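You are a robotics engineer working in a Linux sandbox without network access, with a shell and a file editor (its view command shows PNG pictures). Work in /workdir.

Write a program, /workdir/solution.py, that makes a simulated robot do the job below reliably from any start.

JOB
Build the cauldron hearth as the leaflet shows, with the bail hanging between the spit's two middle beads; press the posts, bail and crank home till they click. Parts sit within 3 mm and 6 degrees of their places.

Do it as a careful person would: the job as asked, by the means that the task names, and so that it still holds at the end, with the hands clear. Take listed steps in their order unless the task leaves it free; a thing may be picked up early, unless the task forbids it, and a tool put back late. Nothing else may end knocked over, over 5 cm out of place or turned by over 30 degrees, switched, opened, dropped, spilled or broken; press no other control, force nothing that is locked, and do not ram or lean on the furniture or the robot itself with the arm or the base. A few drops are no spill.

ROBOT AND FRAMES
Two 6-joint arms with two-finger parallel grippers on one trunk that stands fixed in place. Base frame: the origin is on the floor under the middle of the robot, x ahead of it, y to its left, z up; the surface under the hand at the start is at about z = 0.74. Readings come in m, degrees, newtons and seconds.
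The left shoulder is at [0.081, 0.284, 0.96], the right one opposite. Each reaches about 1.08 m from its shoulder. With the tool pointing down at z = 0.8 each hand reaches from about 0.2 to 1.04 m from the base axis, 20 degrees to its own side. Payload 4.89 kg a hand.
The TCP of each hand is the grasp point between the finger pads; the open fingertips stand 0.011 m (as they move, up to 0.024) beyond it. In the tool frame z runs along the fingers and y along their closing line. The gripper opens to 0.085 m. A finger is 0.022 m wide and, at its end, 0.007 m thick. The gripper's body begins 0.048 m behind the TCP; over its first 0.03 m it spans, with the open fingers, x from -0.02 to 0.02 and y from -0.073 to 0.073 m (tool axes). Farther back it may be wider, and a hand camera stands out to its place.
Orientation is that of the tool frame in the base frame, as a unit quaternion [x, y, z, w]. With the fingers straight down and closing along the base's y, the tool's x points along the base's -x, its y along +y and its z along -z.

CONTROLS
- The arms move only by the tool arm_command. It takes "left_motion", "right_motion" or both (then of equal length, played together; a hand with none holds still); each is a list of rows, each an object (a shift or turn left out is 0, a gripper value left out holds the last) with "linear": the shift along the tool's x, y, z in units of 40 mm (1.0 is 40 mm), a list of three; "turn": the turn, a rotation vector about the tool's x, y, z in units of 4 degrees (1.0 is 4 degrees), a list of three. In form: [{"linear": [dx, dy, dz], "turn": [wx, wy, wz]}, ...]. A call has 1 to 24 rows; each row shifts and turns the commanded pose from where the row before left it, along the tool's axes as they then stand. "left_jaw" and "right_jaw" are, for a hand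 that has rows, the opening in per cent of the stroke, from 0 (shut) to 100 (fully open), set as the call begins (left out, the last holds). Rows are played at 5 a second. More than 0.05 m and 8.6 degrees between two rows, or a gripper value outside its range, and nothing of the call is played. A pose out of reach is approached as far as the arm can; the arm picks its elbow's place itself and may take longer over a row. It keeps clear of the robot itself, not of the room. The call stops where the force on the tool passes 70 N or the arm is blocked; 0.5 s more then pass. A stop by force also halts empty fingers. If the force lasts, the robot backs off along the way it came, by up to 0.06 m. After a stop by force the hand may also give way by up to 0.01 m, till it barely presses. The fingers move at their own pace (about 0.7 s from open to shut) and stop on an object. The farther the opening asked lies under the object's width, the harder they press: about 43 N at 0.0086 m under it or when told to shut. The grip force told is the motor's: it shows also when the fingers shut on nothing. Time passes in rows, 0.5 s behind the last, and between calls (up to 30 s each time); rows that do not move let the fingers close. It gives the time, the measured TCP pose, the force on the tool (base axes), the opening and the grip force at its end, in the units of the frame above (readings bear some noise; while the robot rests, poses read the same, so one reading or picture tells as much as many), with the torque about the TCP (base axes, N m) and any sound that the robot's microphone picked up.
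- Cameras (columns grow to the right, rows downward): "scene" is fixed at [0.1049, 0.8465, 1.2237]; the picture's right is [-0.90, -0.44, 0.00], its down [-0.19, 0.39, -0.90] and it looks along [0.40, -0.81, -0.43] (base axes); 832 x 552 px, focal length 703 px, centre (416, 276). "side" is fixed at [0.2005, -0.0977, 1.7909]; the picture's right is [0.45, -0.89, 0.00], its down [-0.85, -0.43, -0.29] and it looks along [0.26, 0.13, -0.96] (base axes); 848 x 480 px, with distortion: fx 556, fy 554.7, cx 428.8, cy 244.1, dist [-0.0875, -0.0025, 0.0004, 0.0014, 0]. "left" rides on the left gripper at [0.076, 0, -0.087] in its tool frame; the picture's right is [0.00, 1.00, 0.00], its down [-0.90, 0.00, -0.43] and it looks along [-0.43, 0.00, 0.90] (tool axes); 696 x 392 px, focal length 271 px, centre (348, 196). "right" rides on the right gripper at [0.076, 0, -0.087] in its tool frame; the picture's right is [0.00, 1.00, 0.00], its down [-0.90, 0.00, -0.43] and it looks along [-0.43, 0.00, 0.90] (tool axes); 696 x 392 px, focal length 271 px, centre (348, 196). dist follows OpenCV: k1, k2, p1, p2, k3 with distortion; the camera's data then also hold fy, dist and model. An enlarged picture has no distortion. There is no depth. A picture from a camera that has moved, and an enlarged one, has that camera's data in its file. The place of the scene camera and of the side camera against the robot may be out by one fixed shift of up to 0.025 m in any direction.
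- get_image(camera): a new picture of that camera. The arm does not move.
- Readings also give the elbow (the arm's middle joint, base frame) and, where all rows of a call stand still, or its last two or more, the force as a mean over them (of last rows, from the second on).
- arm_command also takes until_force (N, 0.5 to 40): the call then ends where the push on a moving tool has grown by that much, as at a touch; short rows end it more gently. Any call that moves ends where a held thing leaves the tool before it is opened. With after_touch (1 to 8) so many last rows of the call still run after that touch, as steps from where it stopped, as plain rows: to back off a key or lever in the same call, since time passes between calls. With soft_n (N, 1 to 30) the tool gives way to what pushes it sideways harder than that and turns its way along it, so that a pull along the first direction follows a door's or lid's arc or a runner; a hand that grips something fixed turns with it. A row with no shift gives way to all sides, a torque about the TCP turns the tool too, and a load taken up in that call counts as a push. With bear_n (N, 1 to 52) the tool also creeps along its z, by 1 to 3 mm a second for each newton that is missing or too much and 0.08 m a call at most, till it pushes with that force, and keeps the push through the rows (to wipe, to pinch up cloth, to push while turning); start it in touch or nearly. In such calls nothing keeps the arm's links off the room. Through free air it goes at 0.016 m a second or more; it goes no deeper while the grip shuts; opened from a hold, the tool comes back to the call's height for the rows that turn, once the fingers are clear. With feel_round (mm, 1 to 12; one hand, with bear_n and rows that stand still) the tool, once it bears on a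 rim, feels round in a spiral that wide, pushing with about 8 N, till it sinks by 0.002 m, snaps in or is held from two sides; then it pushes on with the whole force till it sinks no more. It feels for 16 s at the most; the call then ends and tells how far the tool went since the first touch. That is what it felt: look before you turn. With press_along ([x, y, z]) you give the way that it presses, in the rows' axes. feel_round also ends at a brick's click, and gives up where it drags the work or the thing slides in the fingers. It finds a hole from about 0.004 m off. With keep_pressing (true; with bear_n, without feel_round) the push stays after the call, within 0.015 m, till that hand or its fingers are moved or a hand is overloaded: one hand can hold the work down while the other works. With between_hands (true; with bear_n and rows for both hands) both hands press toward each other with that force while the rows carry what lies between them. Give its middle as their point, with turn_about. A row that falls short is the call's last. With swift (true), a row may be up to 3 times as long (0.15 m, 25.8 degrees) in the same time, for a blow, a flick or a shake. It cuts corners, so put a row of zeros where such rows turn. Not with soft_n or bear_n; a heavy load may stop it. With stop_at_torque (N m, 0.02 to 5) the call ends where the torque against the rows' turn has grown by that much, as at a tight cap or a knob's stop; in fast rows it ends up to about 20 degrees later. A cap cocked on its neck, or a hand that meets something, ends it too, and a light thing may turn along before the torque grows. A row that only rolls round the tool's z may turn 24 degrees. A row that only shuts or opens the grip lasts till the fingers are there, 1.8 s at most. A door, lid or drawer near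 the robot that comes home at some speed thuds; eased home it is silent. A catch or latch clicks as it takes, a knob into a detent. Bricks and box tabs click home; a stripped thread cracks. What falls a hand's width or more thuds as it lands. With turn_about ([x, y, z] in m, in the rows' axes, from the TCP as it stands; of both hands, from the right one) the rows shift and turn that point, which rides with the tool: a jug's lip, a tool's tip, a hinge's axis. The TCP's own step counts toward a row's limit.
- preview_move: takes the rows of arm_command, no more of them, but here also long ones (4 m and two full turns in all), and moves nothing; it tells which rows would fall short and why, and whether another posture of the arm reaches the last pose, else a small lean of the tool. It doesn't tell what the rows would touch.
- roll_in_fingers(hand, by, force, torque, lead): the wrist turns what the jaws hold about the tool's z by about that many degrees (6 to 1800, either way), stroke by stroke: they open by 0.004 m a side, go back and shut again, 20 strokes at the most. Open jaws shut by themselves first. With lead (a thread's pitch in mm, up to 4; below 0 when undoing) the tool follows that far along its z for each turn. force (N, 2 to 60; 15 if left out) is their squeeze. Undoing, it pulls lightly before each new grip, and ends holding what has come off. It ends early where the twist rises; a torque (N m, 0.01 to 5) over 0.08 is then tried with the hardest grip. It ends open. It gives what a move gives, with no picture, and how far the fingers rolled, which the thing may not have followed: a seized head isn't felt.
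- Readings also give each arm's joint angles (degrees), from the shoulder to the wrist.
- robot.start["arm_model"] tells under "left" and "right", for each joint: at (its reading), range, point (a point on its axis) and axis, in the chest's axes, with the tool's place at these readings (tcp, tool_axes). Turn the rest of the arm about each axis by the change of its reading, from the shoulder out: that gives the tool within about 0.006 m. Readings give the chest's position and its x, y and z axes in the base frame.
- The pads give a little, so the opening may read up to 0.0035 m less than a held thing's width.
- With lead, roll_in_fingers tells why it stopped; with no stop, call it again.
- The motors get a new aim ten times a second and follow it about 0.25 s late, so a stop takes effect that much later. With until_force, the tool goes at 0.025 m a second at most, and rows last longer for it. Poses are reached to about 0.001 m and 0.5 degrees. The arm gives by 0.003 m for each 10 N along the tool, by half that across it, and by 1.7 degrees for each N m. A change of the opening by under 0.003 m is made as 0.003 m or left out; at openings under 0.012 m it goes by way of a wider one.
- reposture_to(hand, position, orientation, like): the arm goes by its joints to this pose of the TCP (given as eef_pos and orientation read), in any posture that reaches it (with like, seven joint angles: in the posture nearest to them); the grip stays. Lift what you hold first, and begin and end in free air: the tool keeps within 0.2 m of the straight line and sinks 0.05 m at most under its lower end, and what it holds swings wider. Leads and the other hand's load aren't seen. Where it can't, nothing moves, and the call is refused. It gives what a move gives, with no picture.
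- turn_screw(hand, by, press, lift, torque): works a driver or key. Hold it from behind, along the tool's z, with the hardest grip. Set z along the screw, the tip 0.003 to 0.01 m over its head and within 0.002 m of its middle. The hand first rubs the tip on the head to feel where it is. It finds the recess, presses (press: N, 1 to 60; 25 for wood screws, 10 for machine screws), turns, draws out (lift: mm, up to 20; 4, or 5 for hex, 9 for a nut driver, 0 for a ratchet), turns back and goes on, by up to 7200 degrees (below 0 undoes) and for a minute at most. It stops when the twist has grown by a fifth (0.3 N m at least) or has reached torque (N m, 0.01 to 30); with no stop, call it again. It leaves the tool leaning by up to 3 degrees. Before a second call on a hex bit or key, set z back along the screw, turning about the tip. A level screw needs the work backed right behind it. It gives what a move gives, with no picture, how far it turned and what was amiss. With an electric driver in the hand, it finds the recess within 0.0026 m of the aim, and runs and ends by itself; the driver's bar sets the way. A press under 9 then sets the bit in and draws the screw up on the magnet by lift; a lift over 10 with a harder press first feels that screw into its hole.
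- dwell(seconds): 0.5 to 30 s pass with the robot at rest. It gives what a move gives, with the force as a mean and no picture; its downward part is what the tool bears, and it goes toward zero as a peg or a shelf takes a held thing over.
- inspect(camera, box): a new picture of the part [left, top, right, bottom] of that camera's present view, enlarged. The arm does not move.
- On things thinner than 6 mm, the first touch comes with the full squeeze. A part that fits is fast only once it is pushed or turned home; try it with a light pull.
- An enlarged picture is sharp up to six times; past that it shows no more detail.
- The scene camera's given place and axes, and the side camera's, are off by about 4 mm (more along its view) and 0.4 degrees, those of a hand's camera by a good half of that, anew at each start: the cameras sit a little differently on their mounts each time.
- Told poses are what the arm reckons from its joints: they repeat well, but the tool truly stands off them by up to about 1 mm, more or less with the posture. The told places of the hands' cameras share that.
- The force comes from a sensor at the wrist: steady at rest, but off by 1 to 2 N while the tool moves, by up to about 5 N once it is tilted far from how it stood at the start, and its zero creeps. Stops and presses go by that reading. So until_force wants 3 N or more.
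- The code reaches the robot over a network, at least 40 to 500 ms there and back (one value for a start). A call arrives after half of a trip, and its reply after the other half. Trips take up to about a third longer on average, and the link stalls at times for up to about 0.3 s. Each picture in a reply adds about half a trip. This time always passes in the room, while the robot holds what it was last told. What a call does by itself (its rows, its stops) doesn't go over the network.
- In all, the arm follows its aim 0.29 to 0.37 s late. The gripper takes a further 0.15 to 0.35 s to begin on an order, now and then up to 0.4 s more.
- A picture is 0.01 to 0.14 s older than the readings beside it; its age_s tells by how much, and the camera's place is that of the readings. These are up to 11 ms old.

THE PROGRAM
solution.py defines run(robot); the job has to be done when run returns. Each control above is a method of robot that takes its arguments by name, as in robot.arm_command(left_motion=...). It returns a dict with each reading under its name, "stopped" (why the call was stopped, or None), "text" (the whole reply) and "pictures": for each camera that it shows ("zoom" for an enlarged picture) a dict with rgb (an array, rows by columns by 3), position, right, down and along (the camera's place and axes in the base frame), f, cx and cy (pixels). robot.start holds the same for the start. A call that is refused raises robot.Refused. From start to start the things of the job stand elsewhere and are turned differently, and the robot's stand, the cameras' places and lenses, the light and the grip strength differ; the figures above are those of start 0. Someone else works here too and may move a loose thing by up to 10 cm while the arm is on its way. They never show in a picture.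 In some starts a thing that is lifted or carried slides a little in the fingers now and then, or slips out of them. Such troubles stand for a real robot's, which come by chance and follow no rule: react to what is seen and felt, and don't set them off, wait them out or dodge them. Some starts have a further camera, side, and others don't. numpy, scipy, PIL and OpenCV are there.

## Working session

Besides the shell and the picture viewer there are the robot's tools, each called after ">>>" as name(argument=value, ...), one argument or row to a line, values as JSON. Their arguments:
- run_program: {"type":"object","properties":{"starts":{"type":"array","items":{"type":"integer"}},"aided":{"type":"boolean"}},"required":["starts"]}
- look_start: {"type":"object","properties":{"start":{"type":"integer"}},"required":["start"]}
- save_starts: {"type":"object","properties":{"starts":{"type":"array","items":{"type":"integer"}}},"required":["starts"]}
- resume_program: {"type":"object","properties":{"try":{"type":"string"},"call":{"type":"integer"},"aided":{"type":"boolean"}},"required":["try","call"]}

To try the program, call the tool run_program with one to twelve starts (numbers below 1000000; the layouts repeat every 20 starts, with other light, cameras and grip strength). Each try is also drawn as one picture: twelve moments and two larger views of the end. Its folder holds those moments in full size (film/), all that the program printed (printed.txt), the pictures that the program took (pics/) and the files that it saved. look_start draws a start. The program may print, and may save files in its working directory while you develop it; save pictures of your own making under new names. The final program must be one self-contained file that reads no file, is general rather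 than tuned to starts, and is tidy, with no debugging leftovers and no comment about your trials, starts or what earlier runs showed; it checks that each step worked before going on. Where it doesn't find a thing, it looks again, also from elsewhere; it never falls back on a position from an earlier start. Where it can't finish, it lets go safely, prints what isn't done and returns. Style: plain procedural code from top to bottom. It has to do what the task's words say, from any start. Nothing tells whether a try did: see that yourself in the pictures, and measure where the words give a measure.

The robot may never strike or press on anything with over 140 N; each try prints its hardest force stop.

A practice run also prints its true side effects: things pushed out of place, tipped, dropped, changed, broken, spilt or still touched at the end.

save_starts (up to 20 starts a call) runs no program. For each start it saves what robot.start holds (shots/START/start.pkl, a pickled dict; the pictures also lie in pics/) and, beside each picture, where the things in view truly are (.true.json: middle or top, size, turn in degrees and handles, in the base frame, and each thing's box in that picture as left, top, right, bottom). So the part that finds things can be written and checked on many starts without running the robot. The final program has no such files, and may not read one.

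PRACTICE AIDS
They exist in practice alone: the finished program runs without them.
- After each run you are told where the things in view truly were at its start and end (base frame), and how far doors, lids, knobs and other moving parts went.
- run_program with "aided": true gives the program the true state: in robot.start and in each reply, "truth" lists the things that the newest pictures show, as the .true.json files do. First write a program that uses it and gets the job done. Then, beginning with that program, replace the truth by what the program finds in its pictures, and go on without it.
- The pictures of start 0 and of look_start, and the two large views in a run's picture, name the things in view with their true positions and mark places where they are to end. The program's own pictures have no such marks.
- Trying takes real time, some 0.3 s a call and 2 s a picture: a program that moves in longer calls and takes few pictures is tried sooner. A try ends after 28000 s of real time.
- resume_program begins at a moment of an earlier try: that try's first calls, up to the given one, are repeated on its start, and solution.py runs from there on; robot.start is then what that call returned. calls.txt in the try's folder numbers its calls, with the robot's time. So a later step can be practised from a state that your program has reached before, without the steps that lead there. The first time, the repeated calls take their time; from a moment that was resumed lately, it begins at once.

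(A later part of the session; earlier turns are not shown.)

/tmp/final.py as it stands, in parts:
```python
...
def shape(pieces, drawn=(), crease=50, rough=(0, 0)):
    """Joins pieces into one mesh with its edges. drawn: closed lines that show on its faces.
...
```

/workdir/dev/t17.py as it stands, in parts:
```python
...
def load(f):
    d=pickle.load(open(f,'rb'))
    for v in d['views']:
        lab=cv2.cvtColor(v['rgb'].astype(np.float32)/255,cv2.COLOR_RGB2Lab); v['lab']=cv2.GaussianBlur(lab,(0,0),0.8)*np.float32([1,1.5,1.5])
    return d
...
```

View /tmp/a.png

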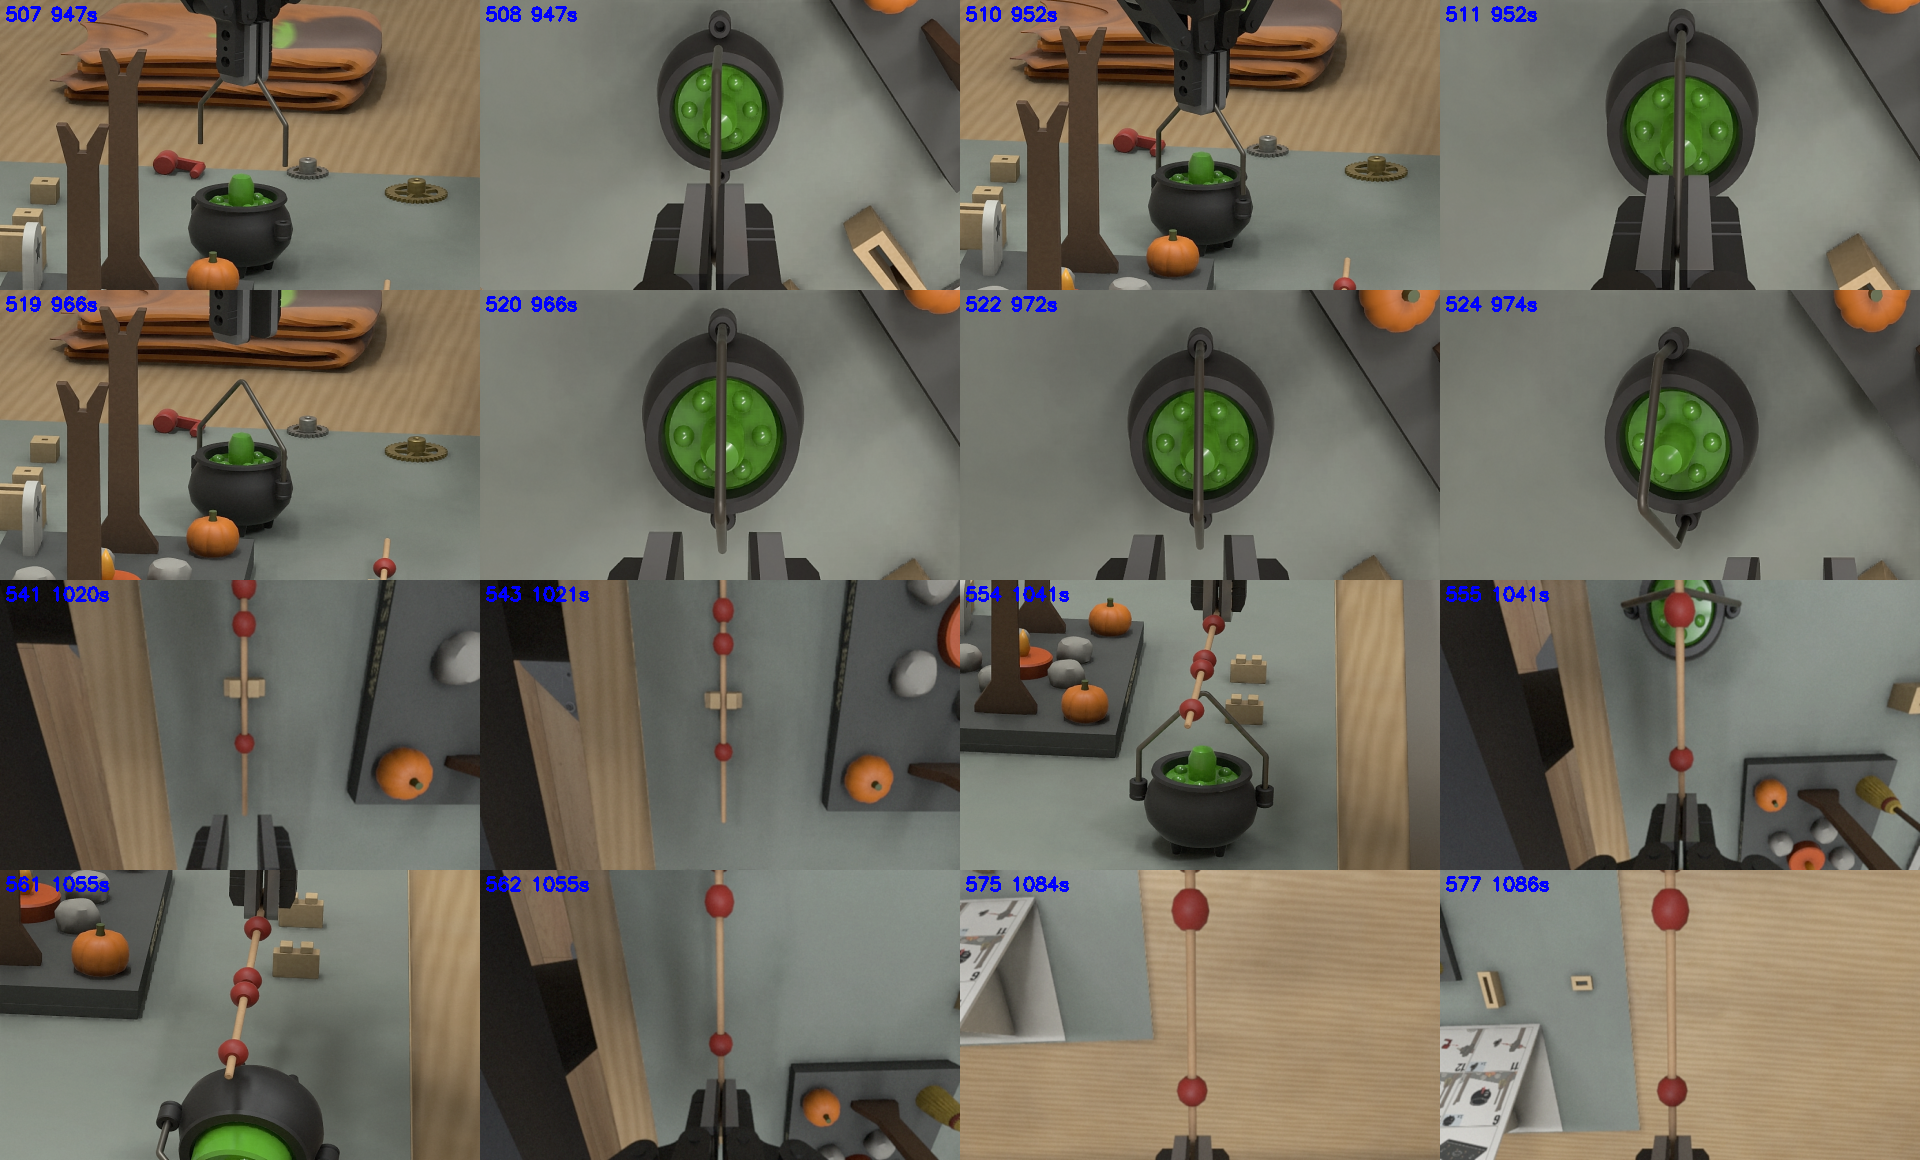

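View /tmp/b.png

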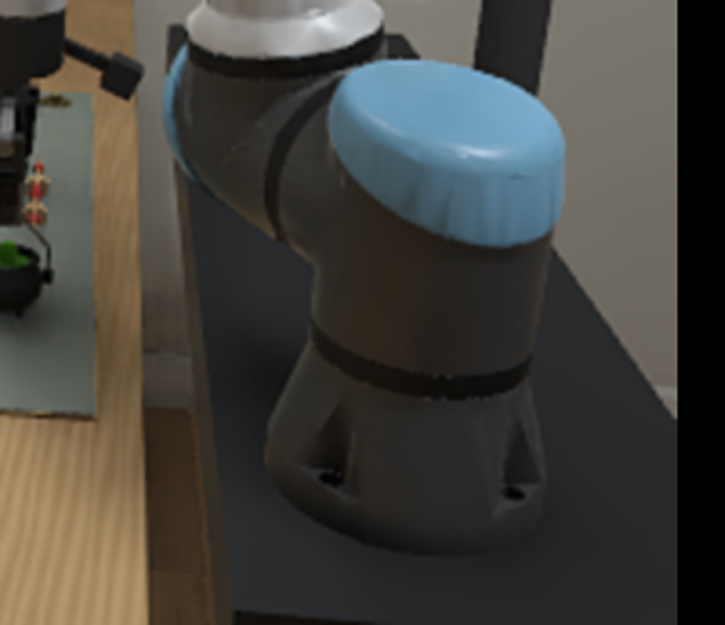

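```bash
cd /workdir/dev; ls; python3 - <<'E'
import glob,json,numpy as np
d='/workdir/runs/040_start187'
calls=[l.split() for l in open(d+'/calls.txt')]
ins=[(int(c[0]),float(c[1])) for c in calls if c[3]=='inspect']
fs=sorted(glob.glob(d+'/pics/*_zoom.png'),key=lambda f:int(f.split('/')[-1].split('_')[0]))
m={c:f for (c,t),f in zip(ins[::-1],fs[::-1])}
for c in (554,555,561,562):
    print(c,m[c],json.load(open(m[c].replace('.png','.json'))))
E
sed -n 1040,1245p ../solution.py
```

```text
ck.py
devlog.py
dr.py
e1.py
e10.py
e11.py
e12.py
e13.py
e2.py
e3.py
e4.py
e5.py
e6.py
e7.py
e8.py
e9.py
eD.py
eR.py
ed.py
final.py
kin.py
lib0.py
m2.py
mk
mkr
mks
mont.py
old
sc.py
src
st.py
t.py
t0.py
t1.py
t10.py
t11.py
t12.py
t13.py
t14.py
t15.py
t16.py
t17.py
t18.py
t19.py
t2.py
t20.py
t21.py
t22.py
t23.py
t24.py
t25.py
t26.py
t27.py
t28.py
t29.py
t3.py
t4.py
t5.py
t6.py
t7.py
t8.py
t9.py
util.py
554 /workdir/runs/040_start187/pics/603_zoom.png {'position': [0.2452, 1.1307, 1.2642], 'right': [-0.9901, -0.1404, 0.0], 'down': [-0.0469, 0.3307, -0.9426], 'along': [0.1323, -0.9332, -0.334], 'f': 3704.3, 'cx': 193.7, 'cy': 4.9, 'age_s': 0.108}
555 /workdir/runs/040_start187/pics/604_zoom.png {'position': [0.3084, 0.1262, 0.9603], 'right': [1.0, -0.006, -0.0027], 'down': [-0.0043, -0.9044, 0.4267], 'along': [-0.005, -0.4266, -0.9044], 'f': 351.2, 'cx': 359.0, 'cy': 253.6, 'age_s': 0.112}
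561 /workdir/runs/040_start187/pics/611_zoom.png {'position': [0.2452, 1.1307, 1.2642], 'right': [-0.9901, -0.1404, 0.0], 'down': [-0.0469, 0.3307, -0.9426], 'along': [0.1323, -0.9332, -0.334], 'f': 4549.8, 'cx': 146.0, 'cy': -126.0, 'age_s': 0.096}
562 /workdir/runs/040_start187/pics/612_zoom.png {'position': [0.3067, 0.1271, 0.9258], 'right': [1.0, 0.0023, 0.0036], 'down': [0.0005, -0.9046, 0.4263], 'along': [0.0042, -0.4263, -0.9046], 'f': 344.4, 'cx': 358.1, 'cy': 248.6, 'age_s': 0.09}
    low, high = np.clip(pixels.min(0), 0, size), np.clip(pixels.max(0), 0, size)
    half = size * np.clip(((high - low) / 2 + margin * camera['f'] / depth.mean()) / size, 1 / 12, 0.5).max()
    middle = np.clip((low + high) / 2, half, size - half)
    return enlarged(name, [*(middle - half), *(middle + half)])


# ---------------------------------------------------------------- planning moves and grips

HIGH = 1.12


def hand_boxes(width, spread):
    """Boxes (low and high corner, tool frame) round the half of the hand at y > 0, as it opens from width by spread."""
    tip, inner, outer = fingertip(width) / MM, width / 2 / MM, (width + spread) / 2 / MM
    return MM * np.array([[(-11, inner, tip - 38), (11, outer + 6.6, tip)],
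                          [(-9.3, inner, tip - 46), (9.3, outer + 13.5, tip - 6.7)],
                          [(-20, inner, tip - 62), (20, outer + 36, tip - 33)],
                          [(-25, inner, -92), (25, 80, tip - 47)],
                          [(-25, 0, -100), (25, 50, -48)],
                          [(-46, 0, -200), (46, 46, -76)],
                          [(-62, 0, -130), (108, 24, -75)],
                          [(-70, 0, -310), (70, 70, -175)]])


def obstacles(without=()):
    """Points on all that stands above the ground, apart from these things."""
    points = np.concatenate([cloud_of(ROOM['leaflet'], ROOM['base'], *beside(THINGS, *without))] + ROOM['holders'])
    return cKDTree(points[points[:, 2] > ground(points) + 1.5 * MM])


def clearance(T, boxes, around, load=None):
    """How far the hand at T, with its load (points in the tool's frame), is from the obstacles and from the ground."""
    local = apply(inv(T), around.data)
    local[:, 1] = abs(local[:, 1])
    local = local[((local > boxes.min((0, 1)) - 0.03) & (local < boxes.max((0, 1)) + 0.03)).all(1)][:, None]
    gap = np.linalg.norm(np.maximum(np.maximum(boxes[:, 0] - local, local - boxes[:, 1]), 0), axis=2).min(initial=0.03)
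    shares = np.indices((3, 3, 2)).reshape(3, -1).T[:, None] / [2, 2, 1]
    points = (boxes[:, 0] + shares * (boxes[:, 1] - boxes[:, 0])).reshape(-1, 3)
    points = apply(T, np.r_[points, points * [1, -1, 1]])
    if load is not None:
        gap = min(gap, around.query(apply(T, load), distance_upper_bound=0.03)[0].min())
        points = np.r_[points, apply(T, load)]
    return gap, (points[:, 2] - ground(points)).min()


def carried(hand):
    """What the hand holds, with all that hangs on it."""
    return family(hand['load']) if hand['load'] else []


def raised(T, z):
    return shift(0, 0, z - T[2, 3]) @ T


def route(hand, T, opening, step=0.045):
    """Poses from where the tool is to T, by the lowest way that is free. None if there is none.

    A load is carried higher by as much as it may sag in the fingers.
    """
    start, end, here = hand['joints'], joints_for(hand, T, spare=2), hand['pose']
    if end is None:
        return None
    misfit = twist_between(forward(hand, start)[0], here)
    shares = np.linspace(0, 1, int(max(abs(end - start).max() / 6, length((T - here)[:3, 3]) / 0.025)) + 2)
    arc = [nudged(forward(hand, start + (end - start) * s)[0], misfit * (1 - s)) for s in shares[:-1]] + [T]
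    aside = unit(np.cross((T - here)[:3, 3], Z))
    boxes = hand_boxes(min(hand['width'], opening), abs(hand['width'] - opening))
    around, load = obstacles(carried(hand)), None
    if hand['load']:
        move_thing(hand['load'], here @ hand['grip'])
        load = apply(inv(here), cloud_of(*carried(hand))[::3])
    least = min([MM] + [0.5 * min(clearance(P, boxes, around, load)) for P in (here, T)])

    def free(P):
        need = min([0.013] + [least + 0.3 * length((P - corner)[:2, 3]) for corner in (here, T)])
        return min(clearance(P, boxes, around, load)) >= need

    def through(corners):
        legs = [(A, B) for A, B in zip([here] + corners, corners + [T]) if length(twist_between(A, B)) > 1e-5]
        if all(free(P) for A, B in legs[::-1] for P in between(A, B, 0.015)) and reachable(hand, corners):
            return [P for A, B in legs for P in between(A, B, step, 180 * step)] or [T]
        return None

    bulges = (0, 0.06, -0.06, 0.12, -0.12) if length((T - here)[:2, 3]) > 0.05 else (0,)
    ways = [(level, bulge) for level in np.arange(min(here[2, 3], T[2, 3]), HIGH + 0.08, 0.02) for bulge in bulges]
    for level, bulge in sorted(ways, key=lambda way: way[0] + abs(way[1]) * (0.15 if hand['load'] else 5)):
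        corners = [shift(aside * bulge * min(1, 1.4 * np.sin(np.pi * s))) @ raised(P, max(P[2, 3], level))
                   for s, P in zip(shares, arc)]
        poses = through(corners)
        if poses:
            return len(carried(hand)) == 1 and through([shift(hand['sag'] * Z) @ P for P in corners]) or poses
    return None


def reachable(hand, poses):
    joints = hand['joints']
    for T in poses:
        joints = joints_for(hand, T, joints, 0)
        if joints is None:
            return False
    return True


def travel(hand, T, opening=None):
    """Moves to T by a free way, if need be after a step aside from under what stands over the hand."""
    step, width = (0.045, 0.03, 0.012)[min(2, len(carried(hand)))], hand['width'] if opening is None else opening
    poses = route(hand, T, width, step)
    spots = [shift(0.08 * bearing(a)) @ hand['pose'] for a in range(0, 360, 45)]
    for spot in [] if poses else sorted(spots, key=lambda spot: -length(spot[:3, 3] - middle_of(ROOM['base']))):
        aside = route(hand, spot, hand['width'], step)
        if aside:
            sweep(hand, aside)
            poses = route(hand, T, width, step)
            break
    if poses is None:
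        hand['barred'] += [] if hand['load'] else [T]
        raise Trouble(f'the {hand["name"]} hand has no free way')
    sweep(hand, poses, opening)
    if length(twist_between(hand['pose'], T)) > 0.005:
        settle(hand, T)


def parking(hand):
    return shift(0.62, 0.56 * hand['side'], HIGH) @ DOWN


def park(hand):
    if length(twist_between(hand['pose'], parking(hand))) > 0.02:
        travel(hand, parking(hand))


def hold(point, width, depth, spins=(0,), lean=0, swing=168, ways=None, cost=0.0, roll=0):
    """Grips round a point (mm) of a part, with the fingers reaching depth beyond it.

    They close along its y, rolled about x or spun about z, and lean about the closing line by up to swing degrees more or less.
    ways: (lean, depth, the pads' offset sideways, cost) for each grip.
    """
    pads = [(depth * share, offset, 4 * (1 - share) ** 2 + abs(offset) / 12)
            for share in (1, 0.6, 0.25) for offset in (0, 6, -6)]
    pads += [(min(1.5, depth), side * (11 - min(1.5, depth)), 4) for side in (1, -1)]
    ways = ways or [(lean + a, deep, offset, extra + min(abs(a) / 40, 1.3) ** 2)
                    for a in range(-swing, swing + 1, 12) for deep, offset, extra in pads]
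    tip = fingertip(width * MM) / MM
    return [dict(tool=at(*point) @ turn(X, roll) @ turn(Z, spin) @ turn(Y, a) @ DOWN @ at(offset, 0, deep - tip),
                 width=width * MM, cost=cost + extra) for spin in spins for a, deep, offset, extra in ways]


def across_crank(side, skew):
    """Grips on the hub and the handle of a crank that lies on this side, its arm sloping down by skew degrees."""
    point = np.array([20.8, 0, 12]) - 12.1 * bearing(side * skew)
    return sum((hold(point, 30.6, 2.2, (side * (90 + skew) + spin,), lean, 48, cost=6 + abs(skew - 10) / 12)
                for spin, lean in ((0, 90), (180, -90))), [])


def round_wire(point, slope):
    """Grips from all sides on one leg of the bail, which leans by so many degrees at this point."""
    ways = [(lean + a, depth, 0, 10 + abs(a) / 20 - depth / 3)
            for lean in (90, -90) for a in (0, 20, -20) for depth in (0.2, 3)]
    return [dict(grip, tool=at(*point) @ turn(Y, slope) @ grip['tool'])
            for grip in hold((0, 0, 0), 2.8, 0, range(0, 360, 30), ways=ways)]


def fits_round(name, grip):
    """Whether the hand meets the part with nothing but the faces of its pads."""
    local, boxes = apply(inv(grip['tool']), KINDS[name]['cloud'])[:, None], hand_boxes(grip['width'], 8 * MM)
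    local[..., 1] = abs(local[..., 1])
    return not ((local > boxes[:, 0] + MM) & (local < boxes[:, 1] - MM)).all(2).any()


GRIPS = {name: [grip for grip in grips if fits_round(name, grip)] for name, grips in {
    'light': hold((0, 0, 10), 35.6, 4),
    'stone': hold((0, 0, 7.5), 21.6, 5) + hold((0, 0, 4.5), 21.4, 3, cost=2),
    'pumpkin': hold((0, 0, 9.5), 27.2, 5.5),
    'broom': hold((0, 0, 62), 4.8, 12) + [grip for z in (55, 80, 42) for grip in hold((0, 0, z), 4.8, 3, cost=1 + (z != 55))],
    'headstone': hold((0, 0, 26), 6, 12) + hold((0, 0, 22), 28, 3, (90,), cost=2) + hold((0, 0, 8), 28, 3, (90,), cost=3)
    + hold((0, 0, 15.3), 49.7, 3, cost=4, roll=90),
    'post': hold((0, 0, 124), 6, 12) + hold((0, 0, 90), 6, 8, cost=2)
    + [grip for z in (90, 65, 108, 38) for grip in hold((0, 0, z), 16.4 - z / 50, 2.4, (90,), cost=2 + abs(z - 90) / 25)],
    'full cauldron': hold((0, 0, 85), 2.8, 10) + hold((0, 0, 22), 56.8, 8, range(0, 180, 30), cost=3)
    + hold((0, 0, 33), 73, 5, (90,), cost=4),
    'plug': hold((0, 0, 40.5), 14, 3.5, (0, 30), swing=12) + hold((0, 0, 19), 38.8, 8, (0, 15, 30, 45), cost=2),
    'bail': hold((0, 0, 56), 2.8, 10) + hold((0, 0, 20), 66.8, 5, (90,), cost=2)
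    + [grip for x in (16, -16) for grip in hold((x, 0, 44), 2.8, 4, cost=2)]
    + hold((0, 0, 20), 66.8, 0, (90,), ways=[(a + b, 0.2, 10.8 * np.sign(a), 6) for a in (32, -32, 44, -44) for b in (90, -90)])
    + round_wire((32, 0, 4), 0) + round_wire((32, 0, 14), 0) + round_wire((26, 0, 32.4), -41) + round_wire((14, 0, 46.2), -41),
    'spit': hold((0, 0, 93), 3.3, 0, (180,), ways=[(-75, 7, 0, 0), (-90, 7, 0, 1), (-75, 2.5, 0, 2), (-90, 4, 0, 3)])
    + [grip for z in (93, 78, 35, -35, -75) for grip in hold((0, 0, z), 3.3, 3, cost=5 + 2 * (z != 93))],
    'big gear': hold((0, 0, 3), 10.8, 0, ways=[(34, 0, 11, 0)]) + hold((0, 0, 1.2), 36.6, 4, lean=6, cost=4)
    + hold((0, 0, 7), 10.8, 3.5, swing=48, cost=2),
    'little gear': hold((0, 0, 3), 10.4, 0, ways=[(34, 0, 11, 0)]) + hold((0, 0, 1.2), 24.6, 4, cost=4)
    + hold((0, 0, 7), 10.4, 3.5, swing=48, cost=2),
    'crank': hold((0, 0, 2), 14, 0, (180,), ways=[(36, 0, 11, 0), (46, 0, 11, 1)])
    + [grip for side in (1, -1) for skew in (10, 22, -2) for grip in across_crank(side, skew)]
    + hold((8.5, 0, 2), 31, 3, (90, -90), cost=9)
    + [grip for roll in (0, 90, -90) for grip in hold((0, 0, 7), 14, 4, (0, 180), swing=48, cost=4, roll=roll)],
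}.items()}


def alike(name, step=15):
    """The turns about its z that leave a thing as it was."""
    symmetry = KINDS[name]['symmetry']
    return [turn(Z, a) for a in np.arange(0, 360, 360 / symmetry if symmetry else step)]


def way_out(T):
    """The direction nearest to up in which the open fingers slide off what they held."""
```

```bash
cd /workdir/dev; python3 - <<'E'
import cv2,numpy as np
d='/workdir/runs/040_start187/pics/'
ims=[cv2.imread(d+f'{n}_zoom.png') for n in (603,604,611,612)]
print([i.shape for i in ims])
H=max(i.shape[0] for i in ims);W=max(i.shape[1] for i in ims)
ims=[cv2.copyMakeBorder((255*(i/255.)**0.75).astype(np.uint8),0,H-i.shape[0],0,W-i.shape[1],0) for i in ims]
cv2.imwrite('/tmp/a.png',np.vstack([np.hstack(ims[:2]),np.hstack(ims[2:])]))
E
cat t29.py | head -60; cat util.py | head -60
```

```text
[(552, 832, 3), (392, 696, 3), (552, 832, 3), (392, 696, 3)]
import sys,time; sys.path.insert(0,'/workdir/dev')
from ck import *
g={}; boot(g,'034_start121','s17'); globals().update({k:v for k,v in g.items() if not k.startswith('__')})
crank=named('crank'); spit=named('spit'); hand=HANDS['right']
hosts=stand()+[spit]+[p for p in THINGS if p['on'] is spit and p['name'] in HUBS]
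tool=[gr for gr in GRIPS['crank']][0]['tool']
for n in ('003','004','005','007','008','009'):
    d=pickle.load(open(f'/workdir/runs/039_start121/{n}_measure_crank.pkl','rb'))
    views=[]
    for v in d['views'][::-1]:
        lab=cv2.cvtColor(v['rgb'].astype(np.float32)/255,cv2.COLOR_RGB2Lab)
        views.append(dict(v,lab=cv2.GaussianBlur(lab,(0,0),0.8)*np.float32([1,1.5,1.5]),screens=v['screens'][:2]))
    H=d['hands']['right']['pose']; crank['pose']=H@inv(tool); ROOM['base']['pose']=ROOM['base']['pose']
    ups=[crank['pose'][2,:3],Z]
    ch=[shift(-up*s) for up in ups for s in MM*np.array([4,9,15]) if s<crank['kind']['radius']]+[turn(Z,a) for a in (10,-10,20,-20,30,-30)]
    part,seat=compare(views,crank,([2,2,0.05],[0.1,0.1,10],crank['pose']),hosts,n,ch)
    print('   in part frame',np.round(twist_between(np.eye(4),inv(crank['pose'])@part)*np.array([1e3]*3+[57.3]*3),1))
import pickle, glob, os, sys, json
import numpy as np, cv2
np.set_printoptions(precision=4,suppress=True,linewidth=170)
def load_src(g, upto='99'):
    for f in sorted(glob.glob('/workdir/dev/src/*.py')):
        if os.path.basename(f)[:2] <= upto:
            exec(compile(open(f).read(), f, 'exec'), g)
def pk(run,n): return pickle.load(open(f'/workdir/runs/{run}/{n}.pkl','rb'))
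def rectify(view, T, xr, yr, px=0.2, grid=5, gamma=0.8):
    """picture of plane z=0 of T; x to the right, y up; ranges in mm"""
    xs=np.arange(xr[0],xr[1],px); ys=np.arange(yr[1],yr[0],-px)
    P=np.stack(list(np.meshgrid(xs,ys))+[np.zeros((len(ys),len(xs)))],-1)*1e-3
    M=np.linalg.inv(view['pose'])@T
    C=P@M[:3,:3].T+M[:3,3]
    uv=(C[...,:2]/C[...,2:]*view['f']+view['centre']).astype(np.float32)
    im=cv2.remap(view['rgb'],uv[...,0],uv[...,1],cv2.INTER_CUBIC)[...,::-1]
    im=(255*(im/255.)**gamma).astype(np.uint8)
    ov=im.copy()
    for x in np.arange(np.ceil(xr[0]/grid)*grid,xr[1],grid):
        u=int(round((x-xr[0])/px)); cv2.line(ov,(u,0),(u,im.shape[0]),(255,0,0),1)
    for y in np.arange(np.ceil(yr[0]/grid)*grid,yr[1],grid):
        v=int(round((yr[1]-y)/px)); cv2.line(ov,(0,v),(im.shape[1],v),(255,0,0),1)
    im=cv2.addWeighted(im,0.75,ov,0.25,0)
    for x in np.arange(np.ceil(xr[0]/grid/2)*grid*2,xr[1],2*grid):
        cv2.putText(im,f'{x:g}',(int((x-xr[0])/px)+1,im.shape[0]-3),0,0.4,(255,0,0),1)
    for y in np.arange(np.ceil(yr[0]/grid/2)*grid*2,yr[1],2*grid):
        cv2.putText(im,f'{y:g}',(1,int((yr[1]-y)/px)-2),0,0.4,(255,0,0),1)
    return im
def tile(ims,cols,path='/tmp/a.png'):
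    rows=[]
    for i in range(0,len(ims),cols):
        r=ims[i:i+cols]; H=max(a.shape[0] for a in r)
        rows.append(np.hstack([np.pad(a,((0,H-a.shape[0]+3),(0,3),(0,0))) for a in r]))
    W=max(r.shape[1] for r in rows)
    cv2.imwrite(path,np.vstack([np.pad(r,((0,0),(0,W-r.shape[1]),(0,0))) for r in rows]))
def overlay(g, view, bodies, scale=1, crop=False):
    im=(255*(view['rgb'][...,::-1]/255.)**0.8).astype(np.uint8)
    im=cv2.resize(im,None,fx=scale,fy=scale,interpolation=cv2.INTER_CUBIC)
    allp=[]
    for k,b in enumerate(bodies):
        loc,n=g['outline'](view,b['form'],b['pose'],[(o['form'],o['pose']) for o in bodies if o is not b],count=500)
        uv=(g['project'](view,g['apply'](b['pose'],loc))[0]+0.5)*scale-0.5
        if k==0: allp=uv
        for u,v in uv: cv2.circle(im,(int(round(u)),int(round(v))),0 if scale<2 else 1,[(255,0,0),(255,0,255),(0,160,0),(255,255,0)][k%4],-1)
    if crop and len(allp):
        lo=np.maximum(allp.min(0)-25,0).astype(int); hi=(allp.max(0)+25).astype(int)
        im=im[lo[1]:hi[1],lo[0]:hi[0]]
    return im[::-1,::-1].copy()
def refine(g, maker, theta, sets, names=None, free=None, reach=0.6e-3, iters=3, cams=None, prior=1.0):
    """sets: list of (views, body, cameras); optimises theta (mm) jointly with the poses"""
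    theta=dict(theta); keys=free or list(theta); t0=dict(theta)
    for it in range(iters):
        form=maker(**theta); E=np.r_[form['edges'],form['lines']]
        dE=[]
        for k in keys:
            f2=maker(**{**theta,k:theta[k]+0.01}); E2=np.r_[f2['edges'],f2['lines']]
            assert E2.shape==E.shape,k
            dE.append((E2-E)/0.01)
        nk=len(keys); Ht=np.eye(nk)/prior**2; gt=np.array([t0[k]-theta[k] for k in keys])/prior**2
        for views,b,cameras in sets:
```

View /tmp/a.png

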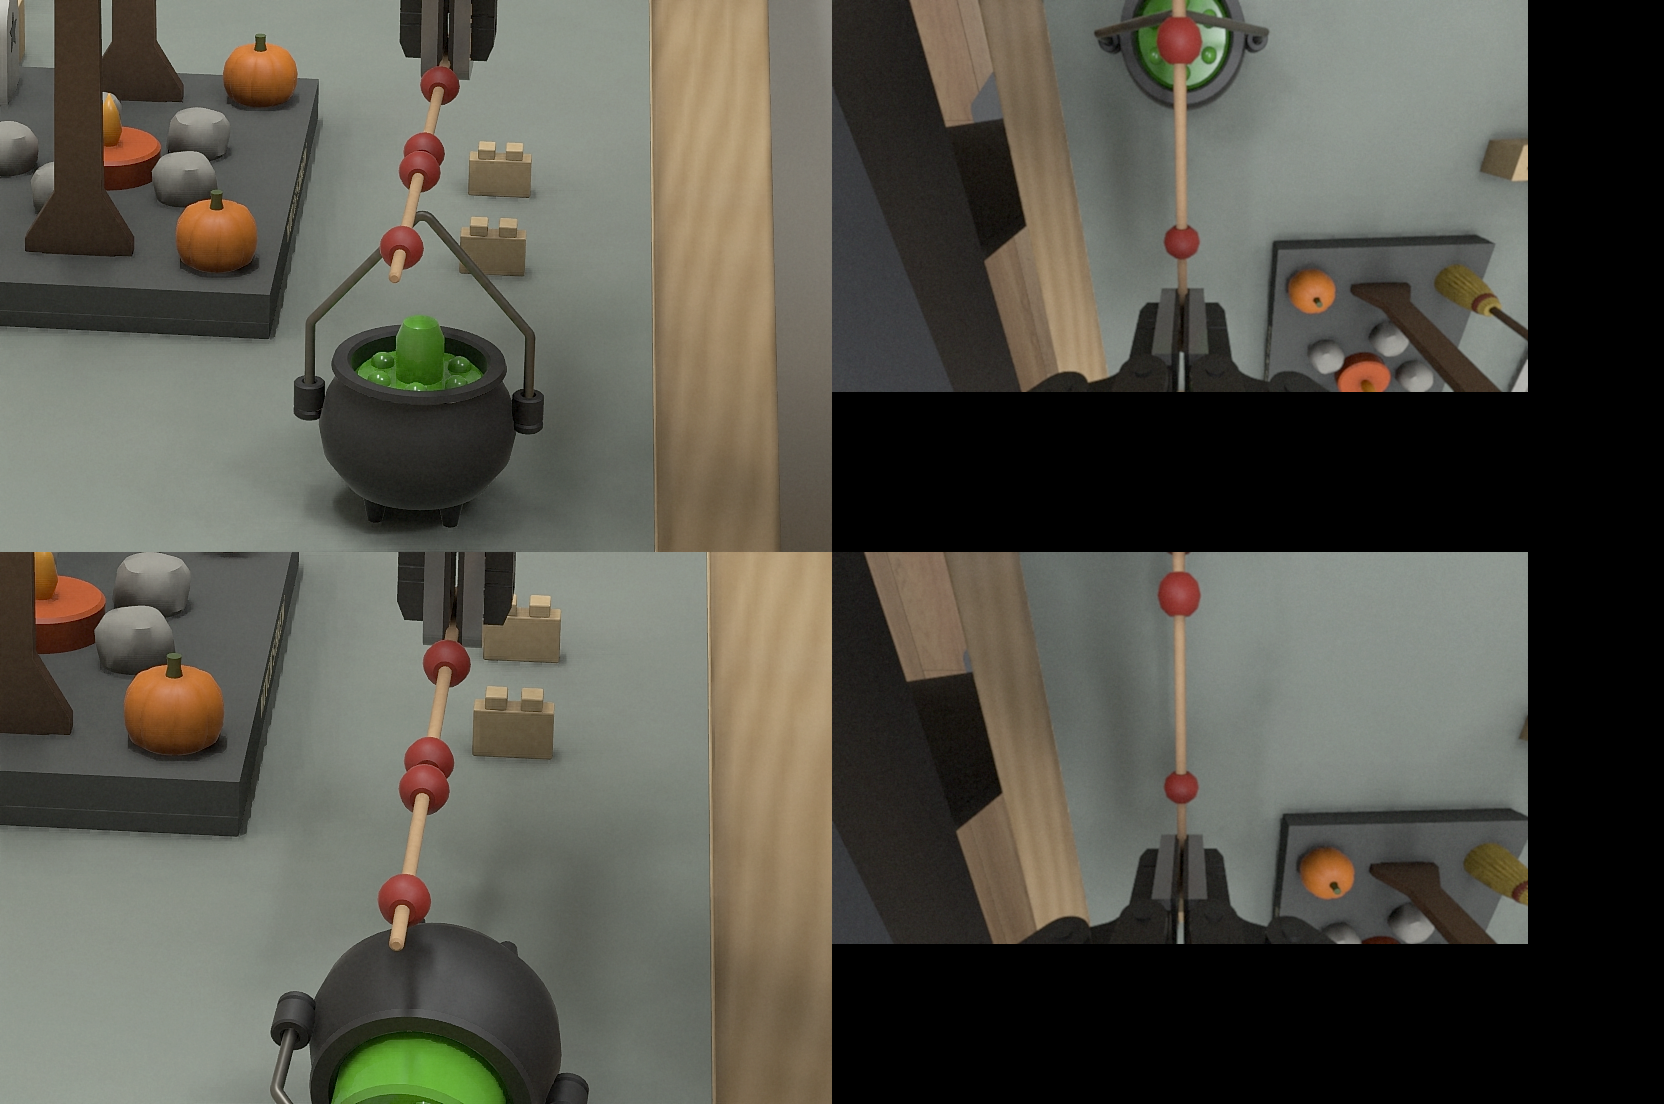

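```bash
cd /workdir; grep -n "^def " solution.py | sed -n 1,125p | awk -F'[:(]' '{printf "%s:%s ", $1,$2}'; echo; s=$(grep -n "^def connect" solution.py | cut -d: -f1); sed -n "$((s-12)),1036p" solution.py
```

```text
17:def shift 23:def turn 29:def unit 34:def length 38:def inv 42:def apply 46:def frame 55:def nudged 62:def twist_between 66:def angle 70:def heading 74:def bearing 80:def solid 87:def band 94:def lathe 103:def plate 120:def side_of 124:def mirrored 128:def block 132:def placed 136:def at 140:def rod 146:def ring 150:def oblong 154:def shape 176:def cloud 196:def kind 222:def cut_out 226:def gear 235:def catalogue 298:def as_view 308:def project 314:def in_picture 319:def sample 324:def facing 329:def hidden 348:def outline 366:def edge_strength 379:def edges_near 391:def body 401:def merit 407:def matches 421:def lever 425:def fit 495:def tint 500:def colour_cast 508:def likeness 527:def ground 537:def resting 543:def laid 571:def ways_round 577:def plan_grid 581:def agreement 588:def patch 597:def squared_up 603:def colour_peaks 641:def leaning_peaks 676:def random_turns 683:def middle_of 687:def cloud_of 691:def beside 695:def family 700:def move_thing 706:def solids_of 710:def joined 717:def best_views 723:def colour_share 731:def examine 749:def examine_leaning 764:def lookalikes 770:def find 796:def shows_hole 804:def refit 843:def connect 861:def other 865:def take_readings 875:def forward 888:def room_by_stand 895:def joints_for 922:def between 929:def rows_to 934:def play 955:def move_both 964:def line 968:def set_jaw 972:def sweep 982:def settle 992:def check_place 998:def touch 1003:def bear 1008:def fingertip 1013:def fingers 1022:def lens 1029:def enlarged 1035:def look 1051:def hand_boxes 1064:def obstacles 1070:def clearance 1085:def carried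 1090:def raised 1094:def route 1134:def reachable 1143:def travel 1162:def parking 1166:def park 1171:def hold 1187:def across_crank 1194:def round_wire 1202:def fits_round 1238:def alike 1244:def way_out 1249:def tilt_cost 1255:def best_of 1275:def loosened 1279:def best_goal 1285:def plan_grip 1317:def lost 1321:def screen 1329:def scan 1340:def correct 1345:def finger_view 1359:def square_on 1369:def find_base 1374:def furnish 1387:def calibrate 
HANDS = {}
CAMERAS = {}


class Trouble(Exception):
    """A step went wrong; the text says how."""


class Moved(Trouble):
    """What a part was to go on has been moved."""


def connect(robot):
    STATE['robot'] = robot
    chest = np.array(robot.start['chest position'])
    for name, side in (('left', 1), ('right', -1)):
        model = robot.start['arm_model'][name]
        axes = np.array(model['tool_axes'])
        HANDS[name] = dict(name=name, side=side, zero=np.array(model['at'])[JOINTS], load=None, sag=0.0, barred=[],
                           limits=np.array(model['range'])[JOINTS], pivots=np.array(model['point'])[JOINTS] + chest,
                           axes=unit(np.array(model['axis'])[JOINTS]),
                           zero_pose=frame(model['tcp'] + chest, axes[2], axes[0]))
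    for name in ('left', 'right', 'scene'):
        CAMERAS[name] = dict(correction=np.eye(4))
        CAMERAS[name]['first'] = as_view(robot.start['pictures'][name], CAMERAS[name])
    take_readings(robot.start)
    for hand in HANDS.values():
        hand.update(aim=hand['pose'], readings=0)


def other(hand):
    return HANDS['left' if hand['name'] == 'right' else 'right']


def take_readings(reply):
    for name, hand in HANDS.items():
        hand['pose'] = shift(reply[name + '_eef_pos'])
        hand['pose'][:3, :3] = Rotation.from_quat(reply[name + '_orientation']).as_matrix()
        hand['joints'] = np.array(reply[name + '_joint angles'])[JOINTS]
        hand['force'] = np.array(reply.get(name + '_mean force') or reply[name + '_wrist_force'])
        hand['width'], hand['squeeze'] = reply[name + '_gripper_width'], reply[name + '_gripper_force']
    STATE['clicked'] = STATE.get('clicked') or any(word in str(reply.get('heard')) for word in ('snap', 'click'))


def forward(hand, joints):
    """The tool's pose at these joint angles, with a point on each joint's axis and those axes."""
    T, pivots, axes = np.eye(4), [], []
    turns = Rotation.from_rotvec(hand['axes'] * np.radians(joints - hand['zero'])[:, None]).as_matrix()
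    for R, pivot, axis in zip(turns, hand['pivots'], hand['axes']):
        pivots.append(apply(T, pivot))
        axes.append(T[:3, :3] @ axis)
        link = shift(pivot - R @ pivot)
        link[:3, :3] = R
        T = T @ link
    return T @ hand['zero_pose'], np.array(pivots), np.array(axes)


def room_by_stand(hand, T, wrist):
    """How much room is left between the robot's own stand and the hand at T, with its wrist."""
    shoulder, back = hand['pivots'][0], apply(T, [0, 0, -0.08])
    over = np.linalg.norm(np.maximum((np.array([back, wrist]) - shoulder - [0.04, 0, -0.16]) * [1, 0, 1], 0), axis=1)
    return min(*(over - [0.11, 0.065]), length((back - shoulder)[:2]) - 0.16)


def joints_for(hand, T, near=(0, 15, 110, 125, 90, 0), spare=6):
    """The joint angles that reach T with the elbow up, or None unless they have so many degrees to spare."""
    if spare and any(length(twist_between(T, P) * [1, 1, 1, 0.1, 0.1, 0.1]) < 0.03 for P in hand['barred']):
        return None
    joints = np.array(near, float)
    weights = np.array([1, 1, 1, 0.25, 0.25, 0.25])
    for _ in range(30):
        now, pivots, axes = forward(hand, joints)
        error = twist_between(now, T)
        if length(error * weights) < 0.5 * MM:
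            break
        spin = axes[5] @ error[3:]
        if abs(spin) > 0.3:
            joints[5] += np.degrees(spin)
            continue
        J = (np.c_[np.cross(axes, now[:3, 3] - pivots), axes] * weights).T
        step = np.degrees(np.linalg.solve(J.T @ J + 1e-5 * np.eye(6), J.T @ (error * weights)))
        joints += step * min(1, 20 / abs(step).max())
    else:
        return None
    joints[5] = (joints[5] + 180) % 360 - 180
    low = np.maximum(hand['limits'][:, 0], [-125, -65, 14, -66, 12, -180]) + spare
    high = np.minimum(hand['limits'][:, 1], [62, 95, 180, 265, 168, 180]) - spare
    fits = (joints > low).all() and (joints < high).all() and room_by_stand(hand, T, pivots[4]) > 3 * MM * spare
    return joints if fits else None


def between(A, B, step=0.04, degrees=8.0):
    """Evenly spaced poses from A (left out) to B."""
    twist = twist_between(A, B)
    count = int(np.ceil(max(length(twist[:3]) / step, np.degrees(length(twist[3:])) / degrees, 0.5)))
    return [nudged(A, twist * (k + 1) / count) for k in range(count)]


def rows_to(hand, poses):
    steps = [twist_between(np.eye(4), inv(A) @ B) for A, B in zip([hand['aim']] + poses, poses)]
    return [dict(linear=(s[:3] / 0.04).tolist(), turn=(np.degrees(s[3:]) / 4).tolist()) for s in steps]


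def play(hand, poses, opening=None, **options):
    """Sends the tool on through the poses, till a call is stopped. Gives why it was, or None."""
    if opening is not None:
        options[hand['name'] + '_jaw'] = float(np.clip(100 * opening / STROKE, 0, 100))
    rows = rows_to(hand, poses)
    for k in range(0, len(rows), 24):
        try:
            reply = STATE['robot'].arm_command(**{hand['name'] + '_motion': rows[k:k + 24]}, **options)
        except STATE['robot'].Refused as refusal:
            hand.update(aim=hand['pose'], readings=0)
            raise Trouble(f'a move was refused: {refusal}')
        take_readings(reply)
        if reply['stopped'] or 'bear_n' in options:
            hand.update(aim=hand['pose'], readings=0)
            return reply['stopped']
    if length(twist_between(hand['aim'], poses[-1])) > 0.05:
        hand['readings'] = 0
    hand['aim'] = poses[-1]
    return None


def move_both(hand, T, U):
    """A short step of this hand to T and of the other one to U."""
    second = other(hand)
    stopped = play(hand, [T] * 3, **{second['name'] + '_motion': rows_to(second, [U] * 3)})
    second.update(aim=second['pose'] if stopped else U, readings=0)
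    if stopped:
        raise Trouble(f'the hands were stopped: {stopped}')


def line(hand, T, step=0.015):
    return between(hand['aim'], T, step)


def set_jaw(hand, opening):
    play(hand, [hand['aim']], opening)


def sweep(hand, poses, opening=None):
    """A move through free air. The joints move in small steps, so the aim is taken as the mean of the readings."""
    stopped = play(hand, poses + poses[-1:] * 2, opening)
    if stopped:
        raise Trouble(f'the {hand["name"]} hand was stopped: {stopped}')
    hand['readings'] += 1
    error = twist_between(hand['aim'], hand['pose'])
    hand['aim'] = nudged(hand['aim'], error / (hand['readings'] if length(error[:3]) < MM else 1))


def settle(hand, T):
    """Brings the tool to T, which is near, and corrects what the arm falls short by."""
    for _ in range(3):
        error = twist_between(hand['aim'], T)
        if length(error[:3]) < 0.15 * MM and length(error[3:]) < 0.003:
            return
        sweep(hand, line(hand, T))
    check_place(hand, T)


def check_place(hand, T):
    if length(twist_between(hand['pose'], T)[:3]) > 3 * MM:
        hand['barred'].append(T)
        raise Trouble(f'the {hand["name"]} hand does not get to its place')


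def touch(hand, T, newtons=5, step=1.5 * MM):
    """Moves straight to T, gently. True if it met something on the way."""
    return bool(play(hand, line(hand, T, step), until_force=newtons))


def bear(hand, newtons, poses=None):
    """Pushes downward with this force, on the spot or while the tool goes through the poses."""
    play(hand, poses or [hand['aim']] * int(3 + newtons / 3), bear_n=newtons, press_along=(-hand['aim'][2, :3]).tolist())


def fingertip(width):
    """How far the fingertips stand beyond the TCP at this opening."""
    return np.sqrt(0.0571 ** 2 - (width / 2 - 0.0055) ** 2) - 0.0326


def fingers(width):
    """The shape of the two fingers in the tool's frame."""
    tip, inner = fingertip(width) / MM, width / 2 / MM
    corner = [(6.5 + 4.5 * np.cos(a), tip - 4.5 + 4.5 * np.sin(a)) for a in np.radians(np.arange(0, 91, 22.5))]
    pad = plate(mirrored([(11, tip - 37.2)] + corner), inner, inner + 6.6)
    back = block((-9.3, 9.3), (tip - 46, tip - 6.7), (inner + 6.6, inner + 13))
    return shape([placed(piece, turn(Z, a) @ ON_EDGE) for piece in (pad, back) for a in (0, 180)])


def lens(name):
    """What a camera takes in as it stands now, without taking a picture."""
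    camera = CAMERAS[name]
    told = HANDS[name]['pose'] @ MOUNT if name in HANDS else camera['first']['told']
    return dict(camera['first'], pose=told @ camera['correction'])


def enlarged(name, box):
    view = as_view(STATE['robot'].inspect(camera=name, box=[int(round(v)) for v in box])['pictures']['zoom'], CAMERAS[name])
    view['screens'] = [(fingers(hand['width']), hand['pose']) for hand in HANDS.values()]
    return view


def look(name, points, margin=8 * MM):
    """A picture from this camera, enlarged round the points."""
```

```bash
cd /workdir; cat > solution.py <<'E'
import numpy as np
from scipy.spatial.transform import Rotation


def run(robot):
    r = robot.start
    print(r['left_eef_pos'], r['left_orientation'], r['left_joint angles'], r['left_elbow'], r['right_eef_pos'])
    box = [330, 230, 560, 400]
    robot.get_image(camera='scene')
    p = robot.get_image(camera='left')['pictures']['left']
    R = Rotation.from_quat(r['left_orientation']).as_matrix()
    way = np.array([0.3067, 0.1271, 0.9258]) - np.array(p['position'])
    print('way', way)
    s = robot.get_image(camera='scene')['pictures']['scene']
    d = np.array([0.305, 0.11, 0.80]) - np.array(s['position'])
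    u = s['cx'] + s['f'] * (d @ s['right']) / (d @ s['along'])
    v = s['cy'] + s['f'] * (d @ s['down']) / (d @ s['along'])
    box = [int(u - 90), int(v - 60), int(u + 90), int(v + 60)]
    robot.inspect(camera='scene', box=box)
    for k in range(5):
        step = R.T @ way / 15 / 0.04
        r = robot.arm_command(left_motion=[dict(linear=step.tolist())] * 3)
        print(r['left_eef_pos'], r['left_orientation'], r['left_joint angles'], r['left_wrist_force'], r['stopped'], r.get('heard'))
        robot.inspect(camera='scene', box=box)
E
```

```text
(no output)
```

>>> resume_program(
  try="040_start187",
  call=559,
)

```text
start 187: the program ran to its end; ended at 1059 s after 14 calls; force stops 0; side effects: spit kit spit is still touched; picture: runs/041_start187/film.png
truly, at the start (base frame, m): hearth base middle [0.431, -0.063, 0.757], turned -89.0 degrees; fire light middle [0.242, 0.301, 0.76], turned 91.0 degrees; hearth stone middle [0.467, 0.21, 0.753], turned -153.0 degrees; hearth stone middle [0.337, 0.237, 0.753], turned 86.0 degrees; hearth stone middle [0.269, 0.118, 0.753], turned -170.0 degrees; hearth stone middle [0.461, 0.111, 0.753], turned 159.0 degrees; hearth stone middle [0.282, 0.047, 0.753], turned -146.0 degrees; small pumpkin middle [0.547, 0.274, 0.758], turned 39.0 degrees; small pumpkin middle [0.388, 0.266, 0.758], turned -91.0 degrees; toy broom middle [0.501, 0.164, 0.792], turned -89.0 degrees; headstone middle [0.499, 0.229, 0.771], turned -89.0 degrees; lugged cauldron middle [0.384, -0.227, 0.769], turned 143.0 degrees; potion plug middle [0.248, -0.148, 0.77], turned -74.0 degrees; beaded spit middle [0.297, -0.078, 0.762], turned -179.0 degrees; big spit gear middle [0.294, -0.382, 0.751], turned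 -144.0 degrees; little spit gear middle [0.362, -0.418, 0.751], turned -95.0 degrees
truly, at the end (base frame, m): hearth base middle [0.433, -0.063, 0.757], turned -89.0 degrees; fire light middle [0.432, -0.064, 0.773], turned 31.0 degrees; hearth stone middle [0.404, -0.085, 0.769], turned 71.0 degrees; hearth stone middle [0.445, -0.097, 0.769], turned 80.0 degrees; hearth stone middle [0.403, -0.043, 0.769], turned -100.0 degrees; hearth stone middle [0.443, -0.028, 0.769], turned 32.0 degrees; hearth stone middle [0.469, -0.062, 0.769], turned -79.0 degrees; small pumpkin middle [0.388, -0.14, 0.774], turned -8.0 degrees; small pumpkin middle [0.385, 0.011, 0.774], turned -127.0 degrees; toy broom middle [0.477, 0.014, 0.808], turned -81.0 degrees; headstone middle [0.483, -0.134, 0.777], turned -88.0 degrees; lugged cauldron middle [0.3, 0.197, 0.775], turned 180.0 degrees; potion plug middle [0.303, 0.228, 0.766], turned 126.0 degrees; beaded spit middle [0.307, 0.133, 0.817], turned -111.0 degrees; big spit gear middle [0.294, -0.382, 0.751], turned -144.0 degrees; little spit gear middle [0.362, -0.418, 0.751], turned -95.0 degrees
[0.3074, -0.0489, 0.8374] [0.706, 0.708, 0.001, 0.003] [47.6, 19.3, 0.0, 116.8, 136.3, 90.2, -42.3] [0.149, 0.3119, 1.361] [0.6229, -0.5595, 1.1181]
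way [1.000e-04 1.001e-01 1.000e-03]
[0.3073, -0.0284, 0.8371] [0.706, 0.708, 0.001, 0.003] [46.0, 17.3, 0.0, 119.8, 137.3, 90.1, -43.9] [-0.4, -0.5, 0.0] None None
[0.3076, -0.008, 0.8376] [0.706, 0.708, 0.003, 0.001] [44.4, 15.3, 0.0, 122.5, 138.0, 90.3, -45.5] [-0.9, -0.5, 0.8] None None
[0.3077, 0.0114, 0.8384] [0.706, 0.708, 0.003, 0.0] [42.7, 13.4, 0.0, 125.0, 138.4, 90.3, -47.2] [-0.1, -0.1, 0.4] None None
[0.3076, 0.0321, 0.838] [0.707, 0.708, 0.003, -0.001] [40.7, 11.4, 0.0, 127.7, 139.1, 90.3, -49.2] [0.0, -0.2, -0.2] None None
[0.3071, 0.0522, 0.839] [0.707, 0.708, 0.003, -0.001] [38.7, 9.3, 0.0, 130.3, 139.6, 90.3, -51.2] [-0.2, -1.0, 0.1] None None
```

```bash
cd /workdir; cp solution.py dev/probe187.py; cp dev/old/final_040.py solution.py; ls runs | tail -2; ls runs/041*/pics
```

```text
040_start362
041_start187
611_scene.json
611_scene.png
612_left.json
612_left.png
613_scene.json
613_scene.png
614_zoom.json
614_zoom.png
616_zoom.json
616_zoom.png
618_zoom.json
618_zoom.png
620_zoom.json
620_zoom.png
622_zoom.json
622_zoom.png
624_zoom.json
624_zoom.png
```

```bash
cd /workdir; cmp solution.py dev/old/final_040.py && echo restored; python3 - <<'E'
import cv2,numpy as np
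d='/workdir/runs/041_start187/pics/'
ims=[cv2.resize(cv2.imread(d+f'{n}_zoom.png'),(624,414)) for n in (614,616,618,620,622,624)]
ims=[(255*(i/255.)**0.75).astype(np.uint8) for i in ims]
cv2.imwrite('/tmp/a.png',np.vstack([np.hstack(ims[:3]),np.hstack(ims[3:])]))
E
```

```text
restored
```

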